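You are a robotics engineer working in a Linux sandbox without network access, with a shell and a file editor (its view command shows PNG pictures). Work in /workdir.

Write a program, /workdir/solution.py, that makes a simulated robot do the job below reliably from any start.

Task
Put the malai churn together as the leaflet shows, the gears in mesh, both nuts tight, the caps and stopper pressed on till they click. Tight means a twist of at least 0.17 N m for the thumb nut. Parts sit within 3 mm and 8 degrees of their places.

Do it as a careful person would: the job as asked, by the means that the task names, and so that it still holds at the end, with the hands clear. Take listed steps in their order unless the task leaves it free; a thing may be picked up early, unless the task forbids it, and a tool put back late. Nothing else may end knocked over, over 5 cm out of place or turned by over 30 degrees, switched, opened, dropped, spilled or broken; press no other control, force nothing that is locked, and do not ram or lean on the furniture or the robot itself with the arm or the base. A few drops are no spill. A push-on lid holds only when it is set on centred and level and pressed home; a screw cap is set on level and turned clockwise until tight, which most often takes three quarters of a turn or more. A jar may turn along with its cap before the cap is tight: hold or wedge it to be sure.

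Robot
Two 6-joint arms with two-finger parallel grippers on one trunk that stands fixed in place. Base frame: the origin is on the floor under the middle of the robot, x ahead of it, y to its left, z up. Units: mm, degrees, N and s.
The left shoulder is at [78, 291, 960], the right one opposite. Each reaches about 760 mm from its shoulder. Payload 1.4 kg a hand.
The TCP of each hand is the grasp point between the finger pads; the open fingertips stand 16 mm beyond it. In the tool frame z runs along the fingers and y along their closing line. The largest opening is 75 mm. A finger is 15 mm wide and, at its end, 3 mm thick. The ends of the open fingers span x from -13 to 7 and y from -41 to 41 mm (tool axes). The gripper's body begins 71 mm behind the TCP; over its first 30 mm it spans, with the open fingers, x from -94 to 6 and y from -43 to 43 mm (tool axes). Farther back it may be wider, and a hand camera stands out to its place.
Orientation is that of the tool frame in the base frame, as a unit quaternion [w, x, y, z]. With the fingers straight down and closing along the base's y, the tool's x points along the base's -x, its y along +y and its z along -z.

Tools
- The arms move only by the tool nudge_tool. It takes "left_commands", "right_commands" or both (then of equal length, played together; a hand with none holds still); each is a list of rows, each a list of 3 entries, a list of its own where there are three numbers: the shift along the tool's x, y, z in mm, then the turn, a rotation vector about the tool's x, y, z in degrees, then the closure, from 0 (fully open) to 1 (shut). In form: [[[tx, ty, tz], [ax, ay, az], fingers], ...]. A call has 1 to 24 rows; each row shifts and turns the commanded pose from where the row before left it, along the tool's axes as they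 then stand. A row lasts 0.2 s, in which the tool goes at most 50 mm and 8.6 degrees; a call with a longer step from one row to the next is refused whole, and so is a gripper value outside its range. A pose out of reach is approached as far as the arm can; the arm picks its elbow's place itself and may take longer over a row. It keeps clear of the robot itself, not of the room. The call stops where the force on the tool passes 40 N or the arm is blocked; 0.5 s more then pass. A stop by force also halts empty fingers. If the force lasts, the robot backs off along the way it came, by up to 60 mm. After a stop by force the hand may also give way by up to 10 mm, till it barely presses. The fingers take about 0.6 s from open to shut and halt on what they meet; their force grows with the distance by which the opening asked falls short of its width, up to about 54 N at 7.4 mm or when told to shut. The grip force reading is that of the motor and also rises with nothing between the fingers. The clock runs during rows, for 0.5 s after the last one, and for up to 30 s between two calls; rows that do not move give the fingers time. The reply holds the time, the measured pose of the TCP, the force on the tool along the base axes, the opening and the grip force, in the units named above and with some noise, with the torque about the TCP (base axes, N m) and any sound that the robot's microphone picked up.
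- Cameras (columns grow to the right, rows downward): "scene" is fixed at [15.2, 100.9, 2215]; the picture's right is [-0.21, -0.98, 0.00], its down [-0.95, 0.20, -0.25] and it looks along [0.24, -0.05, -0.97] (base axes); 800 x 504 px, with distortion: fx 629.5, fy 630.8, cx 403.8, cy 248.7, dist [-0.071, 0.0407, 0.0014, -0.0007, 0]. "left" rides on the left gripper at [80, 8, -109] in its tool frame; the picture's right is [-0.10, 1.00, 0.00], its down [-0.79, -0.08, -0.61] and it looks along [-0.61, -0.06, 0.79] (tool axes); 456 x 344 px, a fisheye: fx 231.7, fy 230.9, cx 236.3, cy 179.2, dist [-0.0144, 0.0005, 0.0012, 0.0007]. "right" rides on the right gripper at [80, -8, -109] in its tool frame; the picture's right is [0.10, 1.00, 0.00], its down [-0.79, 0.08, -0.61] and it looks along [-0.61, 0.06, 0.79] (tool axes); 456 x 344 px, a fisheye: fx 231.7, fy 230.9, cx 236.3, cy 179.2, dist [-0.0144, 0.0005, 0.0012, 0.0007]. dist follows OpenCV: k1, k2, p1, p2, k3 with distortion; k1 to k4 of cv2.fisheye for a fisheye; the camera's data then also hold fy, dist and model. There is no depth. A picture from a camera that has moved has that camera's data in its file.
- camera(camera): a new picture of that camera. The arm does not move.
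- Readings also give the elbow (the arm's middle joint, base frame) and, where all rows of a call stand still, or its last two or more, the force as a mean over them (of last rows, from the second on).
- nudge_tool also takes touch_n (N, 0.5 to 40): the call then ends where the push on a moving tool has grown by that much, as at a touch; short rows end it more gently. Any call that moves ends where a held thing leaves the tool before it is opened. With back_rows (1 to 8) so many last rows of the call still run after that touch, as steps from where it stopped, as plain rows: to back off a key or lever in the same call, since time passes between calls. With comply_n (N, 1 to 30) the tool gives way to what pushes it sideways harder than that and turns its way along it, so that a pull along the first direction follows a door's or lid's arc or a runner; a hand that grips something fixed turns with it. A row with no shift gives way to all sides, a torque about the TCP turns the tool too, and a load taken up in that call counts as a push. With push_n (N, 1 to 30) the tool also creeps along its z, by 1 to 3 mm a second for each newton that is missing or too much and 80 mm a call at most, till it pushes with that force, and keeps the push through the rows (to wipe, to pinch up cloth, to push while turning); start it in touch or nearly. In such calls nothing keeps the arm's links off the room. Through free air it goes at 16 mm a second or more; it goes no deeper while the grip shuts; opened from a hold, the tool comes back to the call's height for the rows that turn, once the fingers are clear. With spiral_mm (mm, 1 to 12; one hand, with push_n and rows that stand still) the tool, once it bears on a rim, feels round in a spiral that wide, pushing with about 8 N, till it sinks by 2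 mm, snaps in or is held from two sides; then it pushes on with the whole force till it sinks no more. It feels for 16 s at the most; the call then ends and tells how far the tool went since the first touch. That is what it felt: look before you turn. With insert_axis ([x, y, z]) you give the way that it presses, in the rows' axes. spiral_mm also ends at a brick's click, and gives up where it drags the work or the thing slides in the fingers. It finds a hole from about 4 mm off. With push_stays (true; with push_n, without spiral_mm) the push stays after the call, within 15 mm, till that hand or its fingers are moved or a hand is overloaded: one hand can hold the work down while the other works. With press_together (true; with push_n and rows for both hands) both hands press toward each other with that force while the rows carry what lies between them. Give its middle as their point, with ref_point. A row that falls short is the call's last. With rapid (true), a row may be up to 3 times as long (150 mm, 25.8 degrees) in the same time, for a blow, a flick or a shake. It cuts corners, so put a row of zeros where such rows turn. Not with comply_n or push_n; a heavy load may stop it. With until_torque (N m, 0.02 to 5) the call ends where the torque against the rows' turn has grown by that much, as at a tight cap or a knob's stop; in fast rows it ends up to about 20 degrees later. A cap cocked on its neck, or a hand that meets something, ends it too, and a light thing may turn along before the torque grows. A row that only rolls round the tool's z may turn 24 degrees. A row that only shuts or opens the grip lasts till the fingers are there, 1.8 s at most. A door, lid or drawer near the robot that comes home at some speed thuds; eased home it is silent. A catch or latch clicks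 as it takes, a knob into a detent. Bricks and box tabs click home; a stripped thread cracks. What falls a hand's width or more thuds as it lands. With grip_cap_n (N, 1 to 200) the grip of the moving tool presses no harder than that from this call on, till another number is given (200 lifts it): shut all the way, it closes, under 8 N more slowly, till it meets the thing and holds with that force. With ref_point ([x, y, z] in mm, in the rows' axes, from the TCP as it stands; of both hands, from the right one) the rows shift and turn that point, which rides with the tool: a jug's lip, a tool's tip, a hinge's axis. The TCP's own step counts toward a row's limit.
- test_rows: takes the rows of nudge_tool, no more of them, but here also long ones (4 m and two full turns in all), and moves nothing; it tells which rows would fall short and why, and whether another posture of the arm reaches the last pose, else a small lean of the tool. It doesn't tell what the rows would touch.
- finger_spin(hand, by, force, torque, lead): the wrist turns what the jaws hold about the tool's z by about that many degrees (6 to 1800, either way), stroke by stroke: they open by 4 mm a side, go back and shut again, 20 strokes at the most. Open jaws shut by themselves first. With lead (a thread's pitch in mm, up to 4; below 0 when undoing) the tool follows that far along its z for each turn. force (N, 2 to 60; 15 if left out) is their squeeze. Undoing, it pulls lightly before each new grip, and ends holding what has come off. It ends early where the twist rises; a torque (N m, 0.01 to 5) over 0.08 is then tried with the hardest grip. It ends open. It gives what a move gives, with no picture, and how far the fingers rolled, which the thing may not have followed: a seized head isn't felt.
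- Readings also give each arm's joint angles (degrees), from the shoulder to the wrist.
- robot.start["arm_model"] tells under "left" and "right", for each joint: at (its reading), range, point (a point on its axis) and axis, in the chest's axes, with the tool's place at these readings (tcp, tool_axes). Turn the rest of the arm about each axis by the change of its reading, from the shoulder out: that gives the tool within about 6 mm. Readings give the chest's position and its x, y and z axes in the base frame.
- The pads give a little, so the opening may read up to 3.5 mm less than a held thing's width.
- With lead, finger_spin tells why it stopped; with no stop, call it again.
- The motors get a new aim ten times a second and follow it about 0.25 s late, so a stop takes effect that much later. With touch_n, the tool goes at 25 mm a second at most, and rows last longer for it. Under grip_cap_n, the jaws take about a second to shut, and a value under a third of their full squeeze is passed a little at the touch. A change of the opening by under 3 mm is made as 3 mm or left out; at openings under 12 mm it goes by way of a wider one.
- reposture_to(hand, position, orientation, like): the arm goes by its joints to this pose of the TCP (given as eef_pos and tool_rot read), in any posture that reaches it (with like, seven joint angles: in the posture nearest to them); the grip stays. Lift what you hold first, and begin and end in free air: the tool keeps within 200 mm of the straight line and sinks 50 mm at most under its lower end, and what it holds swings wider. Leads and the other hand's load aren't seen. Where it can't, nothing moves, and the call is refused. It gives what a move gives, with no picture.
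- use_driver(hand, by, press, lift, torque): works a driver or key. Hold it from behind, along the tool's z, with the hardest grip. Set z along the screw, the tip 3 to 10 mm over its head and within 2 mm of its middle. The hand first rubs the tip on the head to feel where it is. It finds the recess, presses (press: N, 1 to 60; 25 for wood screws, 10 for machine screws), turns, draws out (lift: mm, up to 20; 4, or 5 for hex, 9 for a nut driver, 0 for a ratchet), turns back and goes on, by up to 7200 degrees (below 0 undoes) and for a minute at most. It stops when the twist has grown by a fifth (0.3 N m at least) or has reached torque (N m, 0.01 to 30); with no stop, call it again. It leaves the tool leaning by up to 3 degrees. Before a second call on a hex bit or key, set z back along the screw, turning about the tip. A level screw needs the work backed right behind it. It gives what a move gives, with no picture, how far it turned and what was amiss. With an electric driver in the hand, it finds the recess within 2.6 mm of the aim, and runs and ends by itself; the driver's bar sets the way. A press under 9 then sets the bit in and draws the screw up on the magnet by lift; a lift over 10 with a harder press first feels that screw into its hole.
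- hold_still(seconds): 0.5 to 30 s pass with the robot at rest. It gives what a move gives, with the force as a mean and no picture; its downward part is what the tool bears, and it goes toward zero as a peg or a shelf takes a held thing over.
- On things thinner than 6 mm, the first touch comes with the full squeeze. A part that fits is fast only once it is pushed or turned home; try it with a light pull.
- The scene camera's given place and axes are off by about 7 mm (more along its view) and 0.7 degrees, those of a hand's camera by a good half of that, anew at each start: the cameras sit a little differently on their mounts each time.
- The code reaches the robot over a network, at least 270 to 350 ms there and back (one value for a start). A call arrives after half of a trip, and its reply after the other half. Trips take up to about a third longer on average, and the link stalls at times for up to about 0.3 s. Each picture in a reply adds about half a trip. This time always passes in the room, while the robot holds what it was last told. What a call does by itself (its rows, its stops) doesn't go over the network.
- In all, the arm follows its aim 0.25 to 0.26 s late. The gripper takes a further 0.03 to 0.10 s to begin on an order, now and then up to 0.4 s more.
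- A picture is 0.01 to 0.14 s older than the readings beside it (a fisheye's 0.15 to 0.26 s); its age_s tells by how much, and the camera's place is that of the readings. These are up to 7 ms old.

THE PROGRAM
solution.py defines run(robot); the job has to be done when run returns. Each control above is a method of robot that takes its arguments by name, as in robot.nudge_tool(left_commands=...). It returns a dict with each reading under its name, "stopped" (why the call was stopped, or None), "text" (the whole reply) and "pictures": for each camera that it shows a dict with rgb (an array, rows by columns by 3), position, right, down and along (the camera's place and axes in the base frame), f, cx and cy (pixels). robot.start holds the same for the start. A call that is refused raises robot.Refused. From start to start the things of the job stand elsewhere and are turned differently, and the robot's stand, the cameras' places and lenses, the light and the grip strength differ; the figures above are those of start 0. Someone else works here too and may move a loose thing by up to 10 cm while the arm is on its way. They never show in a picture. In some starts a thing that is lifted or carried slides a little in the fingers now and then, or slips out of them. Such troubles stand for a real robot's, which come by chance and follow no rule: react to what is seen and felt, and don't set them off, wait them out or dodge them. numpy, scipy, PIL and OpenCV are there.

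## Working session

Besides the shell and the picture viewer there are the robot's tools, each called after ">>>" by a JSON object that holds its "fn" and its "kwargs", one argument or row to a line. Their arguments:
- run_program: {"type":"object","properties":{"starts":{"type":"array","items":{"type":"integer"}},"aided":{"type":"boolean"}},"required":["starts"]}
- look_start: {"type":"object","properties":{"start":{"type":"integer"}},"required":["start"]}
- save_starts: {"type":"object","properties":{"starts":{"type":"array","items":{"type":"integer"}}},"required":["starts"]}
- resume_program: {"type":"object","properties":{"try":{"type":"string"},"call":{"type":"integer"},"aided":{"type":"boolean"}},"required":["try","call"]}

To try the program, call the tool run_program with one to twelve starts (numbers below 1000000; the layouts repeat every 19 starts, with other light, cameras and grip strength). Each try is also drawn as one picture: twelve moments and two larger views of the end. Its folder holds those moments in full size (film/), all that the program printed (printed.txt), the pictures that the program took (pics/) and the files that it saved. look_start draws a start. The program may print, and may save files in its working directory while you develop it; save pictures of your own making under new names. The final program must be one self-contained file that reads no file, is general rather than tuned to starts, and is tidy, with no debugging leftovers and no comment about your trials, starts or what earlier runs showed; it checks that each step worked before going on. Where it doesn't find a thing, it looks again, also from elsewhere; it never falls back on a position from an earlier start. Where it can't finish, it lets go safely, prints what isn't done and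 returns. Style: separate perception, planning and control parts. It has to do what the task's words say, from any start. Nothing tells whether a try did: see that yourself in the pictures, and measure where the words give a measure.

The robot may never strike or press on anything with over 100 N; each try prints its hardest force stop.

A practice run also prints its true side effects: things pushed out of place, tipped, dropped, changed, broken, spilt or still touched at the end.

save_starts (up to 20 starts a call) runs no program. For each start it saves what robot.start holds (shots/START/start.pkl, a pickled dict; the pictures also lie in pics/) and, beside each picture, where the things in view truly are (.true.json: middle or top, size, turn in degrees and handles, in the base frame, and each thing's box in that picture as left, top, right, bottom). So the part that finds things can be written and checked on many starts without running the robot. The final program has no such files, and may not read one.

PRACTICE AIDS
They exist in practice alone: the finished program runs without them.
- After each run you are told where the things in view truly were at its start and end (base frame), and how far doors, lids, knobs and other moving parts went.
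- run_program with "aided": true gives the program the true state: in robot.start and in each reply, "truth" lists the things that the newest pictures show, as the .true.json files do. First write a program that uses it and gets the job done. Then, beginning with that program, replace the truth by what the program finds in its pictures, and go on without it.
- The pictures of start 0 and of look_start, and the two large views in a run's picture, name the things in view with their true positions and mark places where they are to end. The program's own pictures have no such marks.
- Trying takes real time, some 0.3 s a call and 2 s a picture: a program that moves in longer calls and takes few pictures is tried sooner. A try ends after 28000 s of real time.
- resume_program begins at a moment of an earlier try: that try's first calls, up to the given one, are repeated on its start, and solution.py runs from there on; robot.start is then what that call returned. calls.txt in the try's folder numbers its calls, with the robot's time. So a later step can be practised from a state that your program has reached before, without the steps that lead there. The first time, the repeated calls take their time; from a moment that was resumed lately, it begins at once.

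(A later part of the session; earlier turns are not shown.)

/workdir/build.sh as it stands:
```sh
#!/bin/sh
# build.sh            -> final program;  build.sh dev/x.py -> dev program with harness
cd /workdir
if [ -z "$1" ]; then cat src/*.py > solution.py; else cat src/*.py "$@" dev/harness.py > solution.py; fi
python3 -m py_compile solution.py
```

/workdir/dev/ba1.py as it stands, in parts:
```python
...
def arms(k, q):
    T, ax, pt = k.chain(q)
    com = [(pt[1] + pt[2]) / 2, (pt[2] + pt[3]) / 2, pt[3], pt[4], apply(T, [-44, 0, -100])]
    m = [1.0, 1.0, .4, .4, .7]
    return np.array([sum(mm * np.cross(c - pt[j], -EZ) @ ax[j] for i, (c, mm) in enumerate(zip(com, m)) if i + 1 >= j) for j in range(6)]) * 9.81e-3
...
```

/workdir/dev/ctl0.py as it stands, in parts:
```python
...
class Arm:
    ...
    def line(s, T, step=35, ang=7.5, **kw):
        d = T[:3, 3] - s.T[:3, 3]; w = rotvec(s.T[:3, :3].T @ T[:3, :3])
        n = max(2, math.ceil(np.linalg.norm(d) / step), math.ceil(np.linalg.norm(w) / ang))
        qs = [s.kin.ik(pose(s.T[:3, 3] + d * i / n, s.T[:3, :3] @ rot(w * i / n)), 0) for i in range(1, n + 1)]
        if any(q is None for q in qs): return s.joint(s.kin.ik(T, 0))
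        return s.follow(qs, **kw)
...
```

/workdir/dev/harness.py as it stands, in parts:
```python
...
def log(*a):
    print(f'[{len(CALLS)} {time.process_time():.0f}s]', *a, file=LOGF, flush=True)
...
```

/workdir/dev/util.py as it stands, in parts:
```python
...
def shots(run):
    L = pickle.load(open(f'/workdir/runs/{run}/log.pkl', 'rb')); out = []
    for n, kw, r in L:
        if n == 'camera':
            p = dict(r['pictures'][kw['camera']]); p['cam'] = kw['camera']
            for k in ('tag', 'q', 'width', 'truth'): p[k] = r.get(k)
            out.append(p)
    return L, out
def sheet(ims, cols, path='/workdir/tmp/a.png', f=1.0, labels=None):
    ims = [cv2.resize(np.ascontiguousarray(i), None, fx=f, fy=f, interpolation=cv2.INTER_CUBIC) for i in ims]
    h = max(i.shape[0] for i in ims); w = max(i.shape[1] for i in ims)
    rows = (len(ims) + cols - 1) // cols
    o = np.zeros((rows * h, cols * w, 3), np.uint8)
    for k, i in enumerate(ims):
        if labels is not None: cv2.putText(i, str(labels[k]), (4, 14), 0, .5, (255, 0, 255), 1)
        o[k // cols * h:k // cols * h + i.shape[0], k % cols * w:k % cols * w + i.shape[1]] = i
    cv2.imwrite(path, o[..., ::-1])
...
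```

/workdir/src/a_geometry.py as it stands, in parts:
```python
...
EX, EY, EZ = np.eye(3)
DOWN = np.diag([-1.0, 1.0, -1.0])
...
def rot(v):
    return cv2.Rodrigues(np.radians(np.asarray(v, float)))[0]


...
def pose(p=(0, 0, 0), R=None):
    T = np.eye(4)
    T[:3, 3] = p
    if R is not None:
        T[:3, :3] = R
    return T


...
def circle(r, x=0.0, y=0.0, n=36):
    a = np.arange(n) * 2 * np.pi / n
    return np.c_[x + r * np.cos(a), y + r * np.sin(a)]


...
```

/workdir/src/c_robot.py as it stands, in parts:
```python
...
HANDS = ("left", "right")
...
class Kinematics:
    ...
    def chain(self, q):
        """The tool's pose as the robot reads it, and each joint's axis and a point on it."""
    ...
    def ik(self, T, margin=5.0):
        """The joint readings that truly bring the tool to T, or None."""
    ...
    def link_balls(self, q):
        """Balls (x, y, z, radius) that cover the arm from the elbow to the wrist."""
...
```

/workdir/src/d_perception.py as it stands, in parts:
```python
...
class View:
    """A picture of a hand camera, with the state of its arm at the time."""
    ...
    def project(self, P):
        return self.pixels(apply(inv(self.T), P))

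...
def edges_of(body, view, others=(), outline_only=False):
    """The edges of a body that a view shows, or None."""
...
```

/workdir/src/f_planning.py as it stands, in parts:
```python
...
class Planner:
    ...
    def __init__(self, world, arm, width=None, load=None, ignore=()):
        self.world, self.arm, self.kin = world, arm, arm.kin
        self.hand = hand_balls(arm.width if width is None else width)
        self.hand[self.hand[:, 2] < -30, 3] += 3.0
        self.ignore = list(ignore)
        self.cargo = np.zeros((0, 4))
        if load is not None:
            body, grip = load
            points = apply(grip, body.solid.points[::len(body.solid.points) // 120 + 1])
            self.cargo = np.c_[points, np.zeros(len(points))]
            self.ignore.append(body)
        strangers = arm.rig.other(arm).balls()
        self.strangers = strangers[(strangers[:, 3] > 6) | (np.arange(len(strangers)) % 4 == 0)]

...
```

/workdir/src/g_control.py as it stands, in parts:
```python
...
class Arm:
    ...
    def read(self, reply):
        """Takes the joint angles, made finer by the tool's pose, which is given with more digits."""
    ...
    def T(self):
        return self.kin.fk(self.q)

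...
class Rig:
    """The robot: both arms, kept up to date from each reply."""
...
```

```bash
cd /workdir && cat dev/util.py | head -80; cat > dev/off.py <<'EOF'
"""offline loader: exec src, give fake arms and views from a logged run"""
import glob, pickle, sys, os, time, json
for f in sorted(glob.glob('/workdir/src/*.py')): exec(compile(open(f).read(), f, 'exec'))
np.set_printoptions(precision=2, suppress=True, linewidth=190)
class FakeRobot:
    def __init__(s, start): s.start = start
def load_run(path):
    path = glob.glob(f'/workdir/runs/{path}*')[0] if not os.path.isdir(path) else path
    L = pickle.load(open(path + '/log.pkl', 'rb')); L['path'] = path
    L['rig'] = Rig(FakeRobot(L['start']))
    return L
def view_of(L, lk, keep=False):
    arm = L['rig'].arms[HANDS.index(lk['hand'])]
    pic = dict(L['calls'][lk['call'] - 1][2]['pictures'][lk['hand']])
    pic['rgb'] = cv2.imread(f"{L['path']}/pics/{lk['call']:03d}_{lk['hand']}.png")[..., ::-1].copy()
    arm.q, arm.width = lk['q'], lk['width']
    if not keep: arm.mount, arm.kin.errors = lk['mount'], lk['errors']
    v = View(pic, arm, lk['strangers']); v.tag, v.call = lk['tag'], lk['call']
    return v
def sheet(ims, cols, name, scale=1):
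    h = max(i.shape[0] for i in ims); w = max(i.shape[1] for i in ims)
    rows = -(-len(ims) // cols); S = np.zeros((rows * h, cols * w, 3), np.uint8)
    for k, i in enumerate(ims): S[k // cols * h:k // cols * h + i.shape[0], k % cols * w:k % cols * w + i.shape[1]] = i
    if scale != 1: S = cv2.resize(S, None, fx=scale, fy=scale, interpolation=cv2.INTER_AREA if scale < 1 else cv2.INTER_CUBIC)
    cv2.imwrite('/workdir/tmp/' + name + '.png', S[..., ::-1])
def zoom(v, centre, half, size=300, bodies=(), others=(), text=None, gain=1.0, extra=()):
    """crop round a 3d point; half in mm"""
    c = v.project(np.array(centre, float)); hp = half * v.focal[0] / np.linalg.norm(centre - v.T[:3, 3]); k = size / 2 / hp
    M = np.array([[k, 0, size / 2 - k * c[0]], [0, k, size / 2 - k * c[1]]])
    im = cv2.warpAffine(v.rgb, M, (size, size), flags=cv2.INTER_CUBIC)
    if gain != 1: im = (255 * (im / 255.) ** (1 / gain)).astype(np.uint8)
    for b in bodies:
        e = edges_of(b, v, [o for o in others if o is not b])
        if e is not None:
            for p in e.uv * k + M[:, 2]: cv2.circle(im, tuple(np.rint(p * 16).astype(int).tolist()), 10, (0, 255, 0), -1, cv2.LINE_AA, 4)
    for P, col in extra:
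        for p in v.project(np.atleast_2d(P)) * k + M[:, 2]: cv2.circle(im, tuple(np.rint(p * 16).astype(int).tolist()), 14, col, -1, cv2.LINE_AA, 4)
    if text: cv2.putText(im, text, (3, 13), cv2.FONT_HERSHEY_SIMPLEX, .42, (255, 0, 255), 1, cv2.LINE_AA)
    return im
EOF
python3 - <<'EOF'
exec(open('/workdir/dev/off.py').read())
st = pickle.load(open('/workdir/shots/0/start.pkl','rb'))
rig = Rig(FakeRobot(st))
def station(arm, x, y, z, yaw, lean):
    s = 1 if arm.hand == 'left' else -1
    return arm.kin.ik(pose([x, s * y, z], rot(EZ * s * yaw) @ rot(-EY * lean) @ DOWN))
for s in [(260,440,1000,25,0),(330,300,960,0,10),(300, 310, 985, 0, -12),(300, 310, 985, 0, -3),(300, 310, 965, 0, -8),(330, 170, 975, -20, -15),(330, 170, 965, -20, -6),(380, 420, 960, 35, 5), (300, 440, 965, 95, -12), (400, 300, 960, -25, 15),(400, 130, 965, -85, 5), (270, 90, 975, -50, 10), (290, 250, 965, -100, -12)]:
    print(s, [station(a,*s) for a in rig.arms])
EOF
```

```text
import pickle, numpy as np, cv2, sys, glob, json
np.set_printoptions(precision=2, suppress=True, linewidth=170)
def shots(run):
    L = pickle.load(open(f'/workdir/runs/{run}/log.pkl', 'rb')); out = []
    for n, kw, r in L:
        if n == 'camera':
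            p = dict(r['pictures'][kw['camera']]); p['cam'] = kw['camera']
            for k in ('tag', 'q', 'width', 'truth'): p[k] = r.get(k)
            out.append(p)
    return L, out
def sheet(ims, cols, path='/workdir/tmp/a.png', f=1.0, labels=None):
    ims = [cv2.resize(np.ascontiguousarray(i), None, fx=f, fy=f, interpolation=cv2.INTER_CUBIC) for i in ims]
    h = max(i.shape[0] for i in ims); w = max(i.shape[1] for i in ims)
    rows = (len(ims) + cols - 1) // cols
    o = np.zeros((rows * h, cols * w, 3), np.uint8)
    for k, i in enumerate(ims):
        if labels is not None: cv2.putText(i, str(labels[k]), (4, 14), 0, .5, (255, 0, 255), 1)
        o[k // cols * h:k // cols * h + i.shape[0], k % cols * w:k % cols * w + i.shape[1]] = i
    cv2.imwrite(path, o[..., ::-1])
def proj(p, P):
    R = np.array([p['right'], p['down'], p['along']]); X = (np.atleast_2d(P) - p['position']) @ R.T
    r = np.hypot(X[:, 0], X[:, 1]); th = np.arctan2(r, X[:, 2]); k = p['dist']
    d = th * (1 + k[0] * th**2 + k[1] * th**4 + k[2] * th**6 + k[3] * th**8) / r
    return np.c_[p['f'] * X[:, 0] * d + p['cx'], p['fy'] * X[:, 1] * d + p['cy']]
def crop(im, c, r):
    return cv2.getRectSubPix(np.ascontiguousarray(im), (2 * r, 2 * r), (float(round(c[0])) + .5, float(round(c[1])) + .5))
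def overlay(view, items, f=3, box=None, others=()):
    im = cv2.resize(view.rgb, None, fx=f, fy=f, interpolation=cv2.INTER_CUBIC)
    for k, (s, T) in enumerate(items):
        uv = outline(view, s, T, [o for j, o in enumerate(items) if j != k] + list(others))[1]
        for u in uv: cv2.circle(im, tuple(np.round(((u + .5) * f - .5) * 8).astype(int)), 6, (255, 0, 255), -1, cv2.LINE_AA, 3)
    if box is not None:
        im = crop(im, np.array(box[:2]) * f, int(box[2] * f))
    return im
exec(open('/workdir/dev/kin.py').read()); exec(open('/workdir/dev/edge.py').read())
COL = [(200, 0, 0), (0, 140, 0), (0, 0, 220), (200, 120, 0), (150, 0, 150), (0, 150, 150), (0, 0, 0), (120, 120, 120)]
def scatter(series, xr, yr, title='', size=(260, 230), grid=(.5, .5), lines=False):
    w, h = size; im = np.full((h, w, 3), 255, np.uint8)
    px = lambda x, y: (int((x - xr[0]) / (xr[1] - xr[0]) * (w - 1)), int((yr[1] - y) / (yr[1] - yr[0]) * (h - 1)))
    for x in np.arange(np.ceil(xr[0] / grid[0]), xr[1] / grid[0]) * grid[0]: cv2.line(im, px(x, yr[0]), px(x, yr[1]), (120,) * 3 if abs(x) < 1e-9 else (220,) * 3)
    for y in np.arange(np.ceil(yr[0] / grid[1]), yr[1] / grid[1]) * grid[1]: cv2.line(im, px(xr[0], y), px(xr[1], y), (120,) * 3 if abs(y) < 1e-9 else (220,) * 3)
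    for k, (X, Y) in enumerate(series):
        P = [px(x, y) for x, y in zip(X, Y) if np.isfinite(x + y)]
        for p in P: cv2.circle(im, p, 2, COL[k % 8], -1)
        if lines: cv2.polylines(im, [np.array(P)], False, COL[k % 8])
    cv2.putText(im, title, (4, 14), 0, .45, (0, 0, 0), 1); cv2.rectangle(im, (0, 0), (w - 1, h - 1), (0, 0, 0))
    return im
(260, 440, 1000, 25, 0) [array([-33.02,   4.07,  96.29,  79.96,  90.55,  -8.01]), array([-33.01,   4.07,  96.29,  79.96,  90.55,  -8.  ])]
(330, 300, 960, 0, 10) [array([ -0.01,   0.87, 107.98,  61.6 ,  90.  ,  -0.01]), array([ -0.  ,   0.86, 107.98,  61.59,  90.  ,   0.  ])]
(300, 310, 985, 0, -12) [None, None]
(300, 310, 985, 0, -3) [array([-1.94,  6.12, 98.26, 79.11, 90.14, -1.93]), array([-1.93,  6.11, 98.26, 79.11, 90.14, -1.92])]
(300, 310, 965, 0, -8) [array([-1.85, 10.81, 98.74, 78.93, 90.29, -1.83]), array([-1.85, 10.81, 98.74, 78.93, 90.29, -1.82])]
(330, 170, 975, -20, -15) [None, None]
(330, 170, 965, -20, -6) [array([24.5 , 21.94, 83.62, 80.72, 89.12,  4.43]), array([24.51, 21.93, 83.61, 80.73, 89.12,  4.44])]
(380, 420, 960, 35, 5) [array([-21.49,  20.95,  84.12,  70.32,  91.53,  13.44]), array([-21.48,  20.94,  84.12,  70.32,  91.53,  13.44])]
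(300, 440, 965, 95, -12) [array([-42.56,  13.  ,  96.86,  77.71,  81.16,  51.92]), array([-42.56,  13.  ,  96.85,  77.71,  81.17,  51.93])]
(400, 300, 960, -25, 15) [array([ -0.05,  11.73,  95.97,  58.98,  83.7 , -24.29]), array([ -0.04,  11.71,  95.98,  58.98,  83.7 , -24.28])]
(400, 130, 965, -85, 5) [array([ 29.91,  27.71,  73.15,  76.42,  85.4 , -54.97]), array([ 29.91,  27.69,  73.15,  76.42,  85.4 , -54.96])]
(270, 90, 975, -50, 10) [array([44.71,  6.19, 98.58, 65.38, 88.39, -5.09]), array([44.72,  6.17, 98.58, 65.38, 88.39, -5.08])]
(290, 250, 965, -100, -12) [array([ 29.88,  -2.35, 113.75,  73.15, 100.8 , -69.75]), array([ 29.89,  -2.36, 113.77,  73.15, 100.8 , -69.74])]
```

```bash
cd /workdir && sed -i 's/(300, 310, 985, 0, -12)/(300, 310, 965, 0, -8)/; s/(330, 170, 975, -20, -15)/(330, 170, 965, -20, -6)/' dev/m1.py && ./build.sh dev/m1.py && echo ok
```

```text
ok
```

>>> {"fn": "run_program", "kwargs": {
  "starts": [0,1],
  "aided": true
}}

```text
start 0: the program ran to its end; ended at 70 s after 38 calls; force stops 0; side effects: none; picture: runs/011_start0/film.png
truly, at the start (base frame, mm): churn pot middle [466.0, 73.0, 792.0], turned 178.0 degrees; churn spindle middle [370.0, 305.0, 810.0], turned -98.0 degrees; churn paddle middle [317.0, 383.0, 751.0], turned -140.0 degrees; churn paddle middle [323.0, 510.0, 751.0], turned -102.0 degrees; paddle spacer middle [464.0, 241.0, 754.0], turned 150.0 degrees; churn lid middle [554.0, 442.0, 769.0], turned 140.0 degrees; brass bush middle [470.0, -218.0, 757.0], turned -141.0 degrees; small gear middle [319.0, -231.0, 755.0], turned 2.0 degrees; thrust ring middle [517.0, -281.0, 752.0], turned -73.0 degrees; crank gear middle [481.0, -139.0, 771.0], turned -35.0 degrees; axle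 cap middle [412.0, -178.0, 757.0], turned 89.0 degrees; spindle cap middle [311.0, -189.0, 747.0], turned 47.0 degrees; filler stopper middle [580.0, -266.0, 758.0], turned -159.0 degrees; thumb nut middle [396.0, -268.0, 757.0], turned -164.0 degrees; thumb nut middle [604.0, -131.0, 757.0], turned -16.0 degrees; paddle board middle [470.0, 361.0, 754.0], turned -98.0 degrees
truly, at the end (base frame, mm): churn pot middle [466.0, 73.0, 792.0], turned 178.0 degrees; churn spindle middle [370.0, 305.0, 810.0], turned -98.0 degrees; churn paddle middle [317.0, 383.0, 751.0], turned -140.0 degrees; churn paddle middle [323.0, 510.0, 751.0], turned -102.0 degrees; paddle spacer middle [464.0, 241.0, 754.0], turned 150.0 degrees; churn lid middle [554.0, 442.0, 769.0], turned 140.0 degrees; brass bush middle [470.0, -218.0, 757.0], turned -141.0 degrees; small gear middle [319.0, -231.0, 755.0], turned 2.0 degrees; thrust ring middle [517.0, -281.0, 752.0], turned -73.0 degrees; crank gear middle [481.0, -139.0, 771.0], turned -35.0 degrees; axle cap middle [412.0, -178.0, 757.0], turned 89.0 degrees; spindle cap middle [311.0, -189.0, 747.0], turned 47.0 degrees; filler stopper middle [580.0, -266.0, 758.0], turned -159.0 degrees; thumb nut middle [396.0, -268.0, 757.0], turned -164.0 degrees; thumb nut middle [604.0, -131.0, 757.0], turned -16.0 degrees; gear board middle [467.0, -210.0, 745.0], turned -90.0 degrees
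^^^^^
  File "solution.py", line 854, in follow
    self.send(aims + aims[-1:])
    ~~~~~~~~~^^^^^^^^^^^^^^^^^^
  File "solution.py", line 828, in send
    raise Trouble(f"the {self.hand} arm was stopped: {reply['stopped']}")
<run_path>.Trouble: the right arm was stopped: stopped in row 13 (right hand): the arm was blocked (forearm on something outside); the commanded pose is now the measured one

start 1: the program ran to its end; ended at 154 s after 79 calls; force stops 0; side effects: none; picture: runs/011_start1/film.png
truly, at the start (base frame, mm): churn pot middle [385.0, -15.0, 792.0], turned -114.0 degrees; churn spindle middle [328.0, 205.0, 810.0], turned -91.0 degrees; churn paddle middle [342.0, 365.0, 759.0], turned 68.0 degrees; churn paddle middle [259.0, 358.0, 749.0], turned 94.0 degrees; paddle spacer middle [354.0, 239.0, 754.0], turned 47.0 degrees; churn lid middle [574.0, 319.0, 767.0], turned -79.0 degrees; brass bush middle [392.0, -272.0, 757.0], turned -78.0 degrees; small gear middle [314.0, -392.0, 759.0], turned 93.0 degrees; thrust ring middle [271.0, -330.0, 748.0], turned -165.0 degrees; crank gear middle [487.0, -255.0, 771.0], turned -90.0 degrees; axle cap middle [582.0, -225.0, 747.0], turned 60.0 degrees; spindle cap middle [474.0, -311.0, 757.0], turned 70.0 degrees; filler stopper middle [409.0, -332.0, 758.0], turned -175.0 degrees; thumb nut middle [528.0, -388.0, 757.0], turned 57.0 degrees; thumb nut middle [329.0, -334.0, 757.0], turned 76.0 degrees; gear board middle [417.0, -310.0, 745.0], turned -90.0 degrees
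truly, at the end (base frame, mm): churn pot middle [385.0, -15.0, 792.0], turned -114.0 degrees; churn spindle middle [328.0, 205.0, 810.0], turned -91.0 degrees; churn paddle middle [342.0, 365.0, 759.0], turned 68.0 degrees; churn paddle middle [259.0, 358.0, 749.0], turned 94.0 degrees; paddle spacer middle [354.0, 239.0, 754.0], turned 47.0 degrees; churn lid middle [574.0, 319.0, 767.0], turned -79.0 degrees; brass bush middle [392.0, -272.0, 757.0], turned -78.0 degrees; small gear middle [314.0, -392.0, 759.0], turned 93.0 degrees; thrust ring middle [271.0, -330.0, 748.0], turned -165.0 degrees; crank gear middle [487.0, -255.0, 771.0], turned -90.0 degrees; axle cap middle [582.0, -225.0, 747.0], turned 60.0 degrees; spindle cap middle [474.0, -311.0, 757.0], turned 70.0 degrees; filler stopper middle [409.0, -332.0, 758.0], turned -175.0 degrees; thumb nut middle [329.0, -334.0, 757.0], turned 76.0 degrees; paddle board middle [419.0, 273.0, 754.0], turned -91.0 degrees; gear board middle [417.0, -310.0, 745.0], turned -90.0 degrees
78, in call
    reply = getattr(self.robot, name)(**arguments)
  File "solution.py", line 940, in f
    r = getattr(s.robot, name)(**kw); s.note(r)
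           ~~~~~~~~~~~~^^
Refused: row 1 steps farther than a row can; nothing moved
```

```bash
cd /workdir && cat runs/011_start0/log.txt; tail -5 runs/011_start0/calls.txt | cut -c1-400; echo; tail -50 runs/011_start1/log.txt | head -36; tail -3 runs/011_start1/calls.txt | cut -c1-600
```

```text
[9 0s] mount 0.9363125073781227
[11 0s] (300, 310, 965, 0, -8) [ 0.03  0.13  0.13 -0.1   0.06  0.03]
[13 0s] (380, 420, 960, 35, 5) [ 0.   -0.26  0.18 -0.03  0.32  0.03]
[15 0s] (300, 440, 965, 95, -12) [-0.06 -0.09  0.2  -0.27 -0.07 -0.42]
[17 0s] (400, 300, 960, -25, 15) [-0.05 -0.15 -0.23  0.17  0.25  0.29]
[19 1s] (330, 170, 965, -20, -6) [ 0.01 -0.09  0.28 -0.27  0.05 -0.02]
[21 1s] (400, 130, 965, -85, 5) [-0.19 -0.03 -0.14 -0.31 -0.17 -0.29]
[23 1s] (270, 90, 975, -50, 10) [-0.11 -0.08 -0.06  0.08 -0.26 -0.13]
[25 1s] (290, 250, 965, -100, -12) [ 0.02 -0.38  0.15  0.16  0.02  0.14]
[33 1s] mount 0.9281537042253776
[35 1s] (300, 310, 965, 0, -8) [ 0.03  0.24  0.06 -0.08  0.04  0.26]
[37 1s] (380, 420, 960, 35, 5) [-0.07 -0.11  0.37 -0.4   0.22 -0.03]
[38 1s] Traceback (most recent call last):
  File "solution.py", line 958, in run
    try: _run(lg)
         ~~~~^^^^
  File "solution.py", line 903, in run
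    arm.follow([q]); arm.look(); log(st, arm.q - q)
    ~~~~~~~~~~^^^^^
  File "solution.py", line 854, in follow
    self.send(aims + aims[-1:])
    ~~~~~~~~~^^^^^^^^^^^^^^^^^^
  File "solution.py", line 828, in send
    raise Trouble(f"the {self.hand} arm was stopped: {reply['stopped']}")
<run_path>.Trouble: the right arm was stopped: stopped in row 13 (right hand): the arm was blocked (forearm on something outside); the commanded pose is now the measured one

34 62.5 s nudge_tool
35 62.8 s camera
36 66.0 s nudge_tool
37 66.4 s camera
38 69.8 s nudge_tool

[21 1s] (400, 130, 965, -85, 5) [ 0.02 -0.14  0.24 -0.23  0.06 -0.04]
[23 1s] (270, 90, 975, -50, 10) [-0.01 -0.12  0.22  0.07  0.09 -0.13]
[25 1s] (290, 250, 965, -100, -12) [-0.1  -0.17  0.08 -0.03  0.08  0.09]
[33 1s] mount 0.8876461348338492
[35 1s] (300, 310, 965, 0, -8) [-0.04  0.26  0.25 -0.3   0.37 -0.11]
[37 1s] (380, 420, 960, 35, 5) [ 0.05 -0.23  0.27 -0.05  0.47  0.15]
[39 1s] (300, 440, 965, 95, -12) [-0.12  0.15 -0.05 -0.06 -0.22 -0.22]
[41 1s] (400, 300, 960, -25, 15) [-0.01  0.1  -0.23  0.41  0.23  0.48]
[43 1s] (330, 170, 965, -20, -6) [-0.09 -0.    0.08 -0.32  0.01 -0.15]
[45 1s] (400, 130, 965, -85, 5) [ 0.05  0.2  -0.37  0.19 -0.17  0.29]
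[47 1s] (270, 90, 975, -50, 10) [ 0.16  0.01 -0.   -0.02  0.4   0.06]
[49 1s] (290, 250, 965, -100, -12) [-0.12 -0.22  0.33 -0.41  0.02 -0.09]
[50 1s] leaflet None
[52 1s] churn paddle [-0.07  0.44 -0.3   0.23 -0.02  0.07]
[54 1s] churn paddle [ 0.03  0.21 -0.37 -0.01 -0.08 -0.27]
[56 1s] paddle spacer [-0.21 -0.   -0.16  0.16 -0.09 -0.41]
[58 1s] churn spindle [-0.21  0.07  0.14 -0.32 -0.17 -0.15]
[60 1s] churn lid [-0.01 -0.05 -0.6   0.4   0.27  0.22]
[62 1s] churn pot [-0.08 -0.15  0.43 -0.24 -0.01 -0.95]
[64 1s] churn pot [-0.14  0.1  -0.02  0.29 -0.   -0.01]
[66 1s] churn spindle [-0.29  0.05 -0.05 -0.04  0.39  0.2 ]
[68 1s] paddle spacer [-0.28  0.15 -0.13  0.06 -0.38 -0.31]
[70 1s] churn paddle [-0.04  0.04 -0.15  0.03 -0.25 -0.15]
[72 2s] churn paddle [ 0.24  6.24 -2.73 -6.99 -0.13 -0.1 ]
[74 2s] churn lid [  0.11   8.31 -20.35   8.    -0.24  -1.03]
[76 2s] churn lid [ -2.04  12.62 -25.51  -0.18 -32.09 -71.74]
[78 2s] paddle spacer [ -15.45   63.15 -109.71   34.02  -21.27  -73.35]
[78 2s] Traceback (most recent call last):
  File "solution.py", line 958, in run
    try: _run(lg)
         ~~~~^^^^
  File "solution.py", line 923, in run
    TAG[0] = (t['name'], tr.index(t)); arm.follow(*legs); arm.look(); log(t['name'], arm.q - q)
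                                       ~~~~~~~~~~^^^^^^^
  File "solution.py", line 854, in follow
    self.send(aims + aims[-1:])
76 151.2 s camera
77 152.6 s nudge_tool
78 153.1 s camera
```

View /workdir/runs/011_start0/film.png

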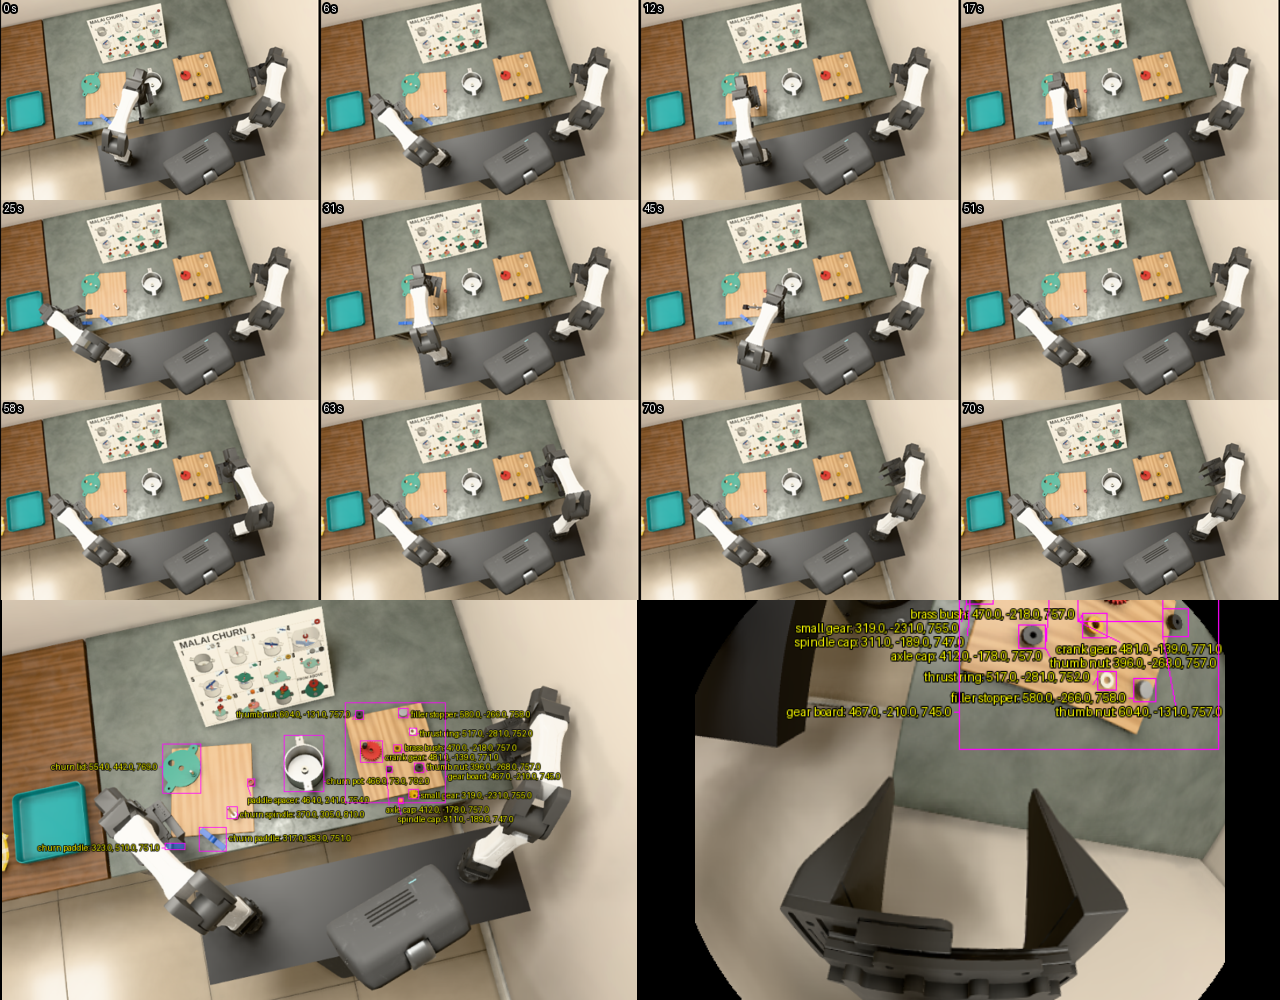

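```bash
cd /workdir && python3 - <<'EOF'
exec(open('/workdir/dev/off.py').read())
L=load_run('011_start1')
for i in range(69,78):
    n,kw,r=L['calls'][i]
    if n!='camera': print(i+1,n,len(kw['left_commands']), r['text'][:900],'\n')
L=load_run('011_start0')
n,kw,r=L['calls'][-1]; print(r['text'])
a=L['rig'].arms[1]; a.read(r); print(a.reading); print(a.kin.link_balls(a.reading)); print(a.kin.chain(a.reading)[2])
EOF
```

```text
71 nudge_tool 13 clock: 144.7
left_eef_pos: [270.9, 354.0, 883.8]
left_tool_rot: [0.191, -0.138, 0.971, 0.029]
left_ft_force: [3.1, -0.3, -0.1]
left_wrist_torque: [-0.02, -0.14, -0.06]
left_width: 74.9
left_finger_force: 0.0
left_joint angles: [-14.0, -20.0, 0.0, 143.5, 34.3, 91.0, 2.0]
left_elbow: [-7.8, 283.0, 1208.0]
left hand out of reach, approached as far as the arm can: row 10 (row 10: the arm would meet the robot's body; short by 16.0 mm and 1.0 degrees)
right_eef_pos: [262.6, -441.3, 999.0]
right_tool_rot: [-0.006, 0.223, 0.975, -0.002]
right_ft_force: [-2.2, 1.5, -2.0]
right_wrist_torque: [-0.1, -0.03, 0.04]
right_width: 74.9
right_finger_force: 0.0
right_joint angles: [-33.3, 4.6, 0.0, 95.6, 80.4, 90.3, -7.5]
right_elbow: [94.1, -323.1, 1223.1]
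left joints allow a turn about the tool's z of: [130.0, -120.0]
chest position: [-0.0, -0.1, 959.8]
chest axes: [[1.0, 0.0, 0.0], [0.0, 1.0, 0.0], [0.0 

73 nudge_tool 15 clock: 149.1
left_eef_pos: [621.9, 311.3, 876.2]
left_tool_rot: [0.211, -0.006, 0.978, 0.002]
left_ft_force: [-1.8, -0.1, 1.3]
left_wrist_torque: [0.0, -0.1, 0.06]
left_width: 74.9
left_finger_force: 0.1
left_joint angles: [-1.2, 61.6, 0.0, 35.8, 58.2, 89.9, -0.4]
left_elbow: [312.0, 304.9, 1085.1]
right_eef_pos: [262.6, -441.4, 999.0]
right_tool_rot: [-0.006, 0.224, 0.975, -0.002]
right_ft_force: [-2.5, 1.6, -1.7]
right_wrist_torque: [-0.1, -0.07, 0.07]
right_width: 74.9
right_finger_force: 0.0
right_joint angles: [-33.3, 4.6, 0.0, 95.5, 80.4, 90.3, -7.5]
right_elbow: [95.0, -323.0, 1223.1]
left joints allow a turn about the tool's z of: [120.0, -120.0]
chest position: [-0.0, -0.1, 959.8]
chest axes: [[1.0, 0.0, 0.0], [0.0, 1.0, 0.0], [0.0, 0.0, 1.0]] 

75 nudge_tool 16 clock: 150.8
left_eef_pos: [632.5, 312.0, 880.5]
left_tool_rot: [0.216, -0.007, 0.976, 0.003]
left_ft_force: [-3.0, 0.6, -0.6]
left_wrist_torque: [-0.01, -0.13, -0.02]
left_width: 74.9
left_finger_force: 0.0
left_joint angles: [-1.1, 69.6, 0.0, 19.3, 66.2, 90.1, -0.3]
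left_elbow: [326.9, 304.9, 1051.8]
left hand out of reach, approached as far as the arm can: row 1 (row 1: the arm can't take that pose from this posture; short by 6.0 mm and 1.0 degrees)
right_eef_pos: [262.7, -441.4, 999.0]
right_tool_rot: [-0.006, 0.224, 0.975, -0.002]
right_ft_force: [-1.2, 2.0, -2.3]
right_wrist_torque: [-0.1, -0.03, 0.04]
right_width: 74.9
right_finger_force: 0.1
right_joint angles: [-33.3, 4.6, 0.0, 95.5, 80.4, 90.3, -7.5]
right_elbow: [95.0, -323.0, 1223.1]
left joints allow a turn about the tool's z of: [20.0, -20.0]
chest position: [-0.0, -0.1, 959.8]
chest axes: [[1.0, 0.0, 0.0], [0.0, 1.0, 0.0], 

77 nudge_tool 22 clock: 152.6
left_eef_pos: [627.5, 311.1, 874.0]
left_tool_rot: [0.202, -0.007, 0.979, 0.003]
left_ft_force: [0.5, 0.3, -0.2]
left_wrist_torque: [-0.08, -0.11, 0.03]
left_width: 74.9
left_finger_force: 0.1
left_joint angles: [-1.1, 71.5, 0.0, 16.5, 68.7, 90.0, -0.4]
left_elbow: [330.1, 304.9, 1044.1]
left hand out of reach, approached as far as the arm can: row 1 (row 1: the arm can't take that pose from this posture; short by 6.0 mm and 6.0 degrees)
right_eef_pos: [262.7, -441.4, 999.1]
right_tool_rot: [-0.006, 0.224, 0.975, -0.001]
right_ft_force: [-2.0, 1.1, -1.9]
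right_wrist_torque: [-0.13, -0.07, 0.07]
right_width: 74.9
right_finger_force: 0.1
right_joint angles: [-33.3, 4.6, 0.0, 95.5, 80.4, 90.3, -7.5]
right_elbow: [95.0, -323.0, 1223.1]
left joints allow a turn about the tool's z of: [20.0, -20.0]
chest position: [-0.0, -0.1, 959.8]
chest axes: [[1.0, 0.0, 0.0], [0.0, 1.0, 0.0],  

clock: 69.8
left_eef_pos: [262.2, 442.5, 998.9]
left_tool_rot: [-0.005, -0.219, 0.976, 0.002]
left_ft_force: [-0.4, 1.0, -0.1]
left_wrist_torque: [0.01, -0.03, 0.01]
left_width: 75.0
left_finger_force: 0.0
left_joint angles: [-33.5, 4.5, 0.0, 95.7, 80.2, 90.4, -8.2]
left_elbow: [94.0, 321.9, 1222.9]
right_eef_pos: [333.2, -398.0, 967.3]
right_tool_rot: [-0.046, 0.639, 0.765, 0.069]
right_ft_force: [0.1, 0.5, -0.2]
right_wrist_torque: [0.01, -0.02, -0.07]
right_width: 74.9
right_finger_force: 0.2
right_joint angles: [-31.1, 12.8, 0.0, 95.4, 75.8, 81.3, 48.2]
right_elbow: [127.0, -341.2, 1217.0]
right joints allow a turn about the tool's z of: [70.0, -170.0]
the right forearm leant on something, up to 37 N
chest position: [-0.1, 0.1, 960.1]
chest axes: [[1.0, -0.0002, 0.0], [0.0002, 1.0, -0.0001], [0.0, 0.0001, 1.0]]
stops so far: 1
stopped in row 13 (right hand): the arm was blocked (forearm on something outside); the commanded pose is now the measured one
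[-31.16  12.78  95.38  75.83  81.33  48.23]
[[ 121.91 -340.52 1218.56   55.  ]
 [ 175.79 -373.06 1214.67   55.  ]
 [ 229.67 -405.59 1210.79   55.  ]
 [ 283.56 -438.13 1206.9    55.  ]
 [ 337.44 -470.67 1203.02   55.  ]
 [ 334.31 -468.02 1129.13   42.  ]
 [ 342.45 -472.94 1128.61   46.  ]
 [ 352.77 -479.54 1164.99   48.  ]]
[[  60.   -300.    919.1 ]
 [  77.1  -310.32  960.  ]
 [ 127.12 -340.52 1217.43]
 [ 342.36 -470.67 1198.13]
 [ 371.68 -488.42 1121.57]
 [ 338.6  -462.23 1089.48]]
```

```bash
cd /workdir && python3 - <<'EOF'
exec(open('/workdir/dev/off.py').read())
ims=[]
for s in range(19):
    im=cv2.imread(f'shots/{s}/pics/000_scene.png')[...,::-1].copy(); im=cv2.resize(im,(400,252),interpolation=cv2.INTER_AREA); cv2.putText(im,str(s),(4,16),0,.6,(255,0,255),2); ims.append(im)
sheet(ims,4,'a')
EOF
```

```text
(no output)
```

View /workdir/tmp/a.png

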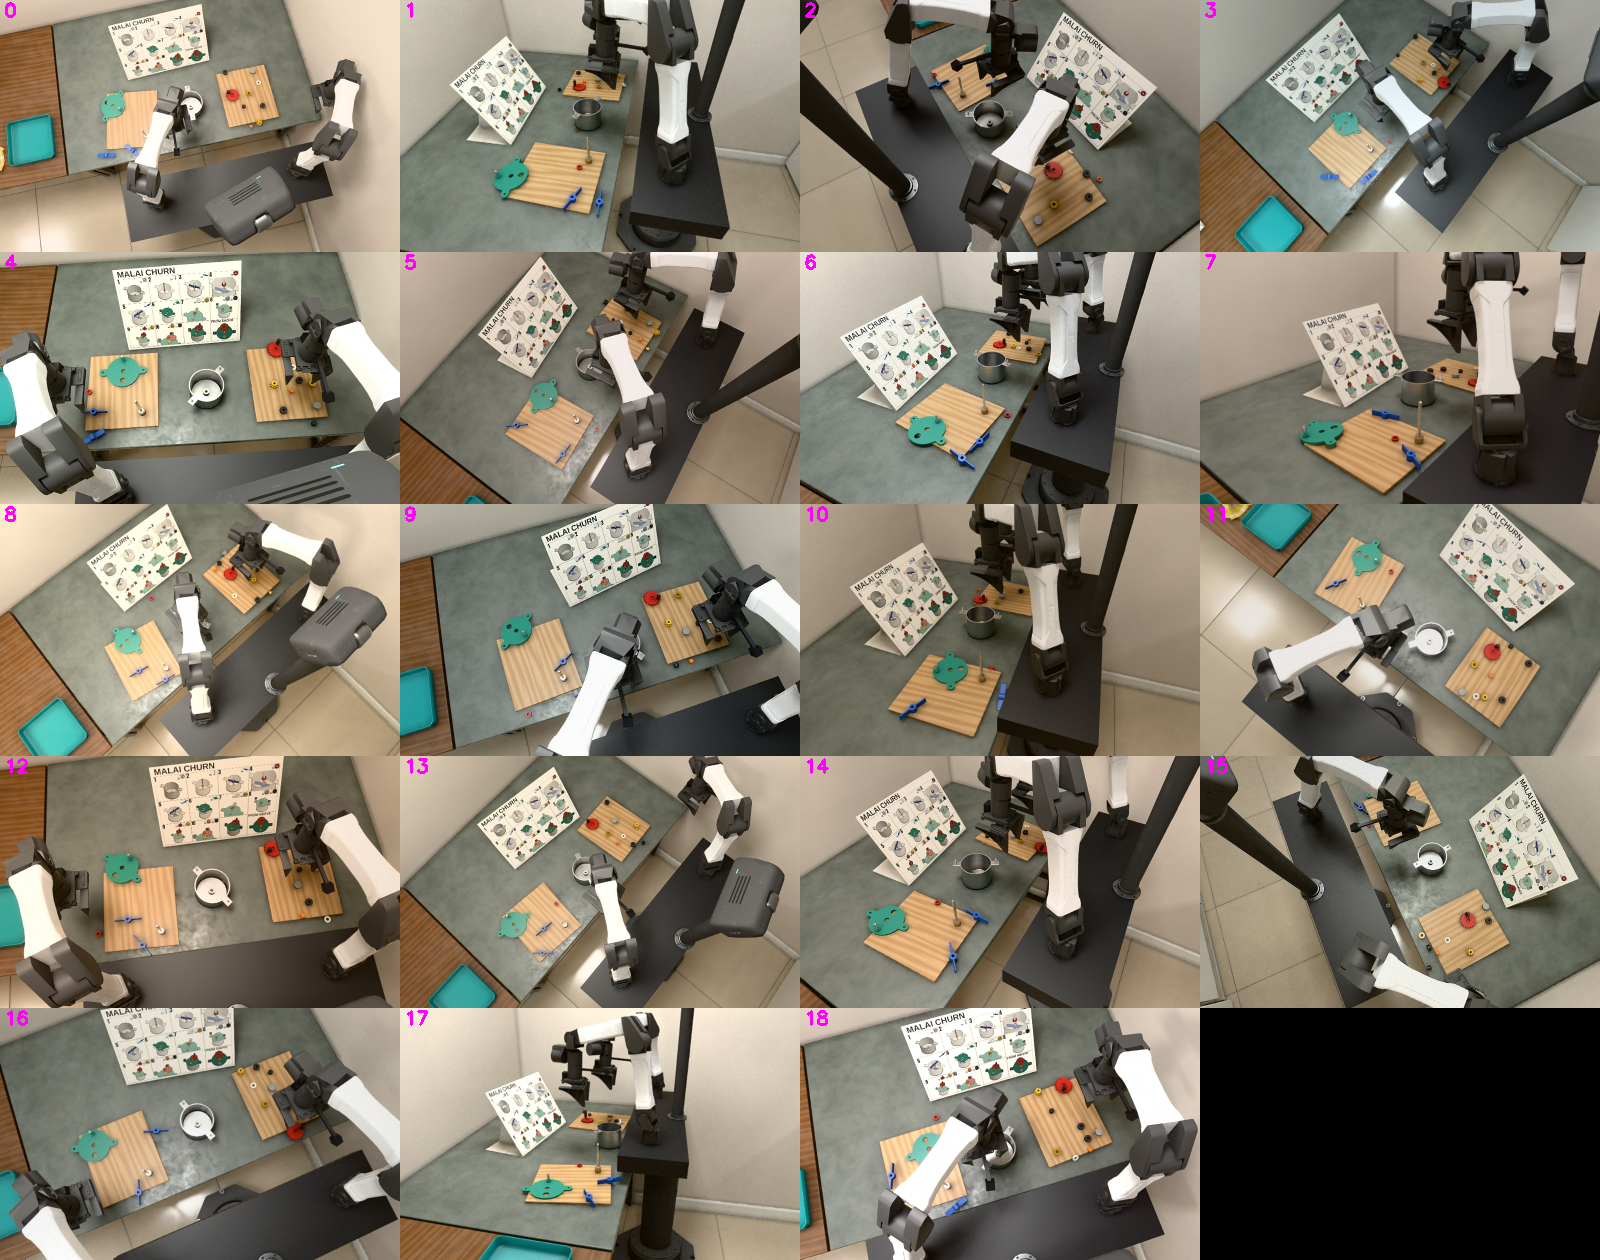

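```bash
cd /workdir && python3 - <<'EOF'
exec(open('/workdir/dev/off.py').read())
ims=[]
for s in [0,1,3,4,5,8,9,11,12,13,16,18]:
    st=pickle.load(open(f'shots/{s}/start.pkl','rb')); p=st['pictures']['scene']
    X,Y=np.meshgrid(np.arange(1100,-100,-3.),np.arange(750,-900,-3.),indexing='ij')
    P=np.stack([X,Y,np.full_like(X,740)],-1).reshape(-1,3)
    R=np.array([p['right'],p['down'],p['along']]); C=(P-p['position'])@R.T
    K=np.array([[p['f'],0,p['cx']],[0,p['fy'],p['cy']],[0,0,1]])
    uv=cv2.projectPoints(C,np.zeros(3),np.zeros(3),K,np.array(p['dist']))[0].reshape(X.shape+(2,)).astype(np.float32)
    im=cv2.remap(p['rgb'],uv,None,cv2.INTER_LINEAR)
    for y in range(-800,700,100): cv2.line(im,(int((750-y)/3),0),(int((750-y)/3),400 if y%500==0 else 8),(255,0,255),1)
    for x in range(0,1100,100): cv2.line(im,(0,int((1100-x)/3)),(550 if x%500==0 else 8,int((1100-x)/3)),(255,0,255),1)
    cv2.putText(im,str(s),(14,26),0,.6,(255,255,0),2); ims.append(im)
sheet(ims,3,'a')
EOF
```

```text
(no output)
```

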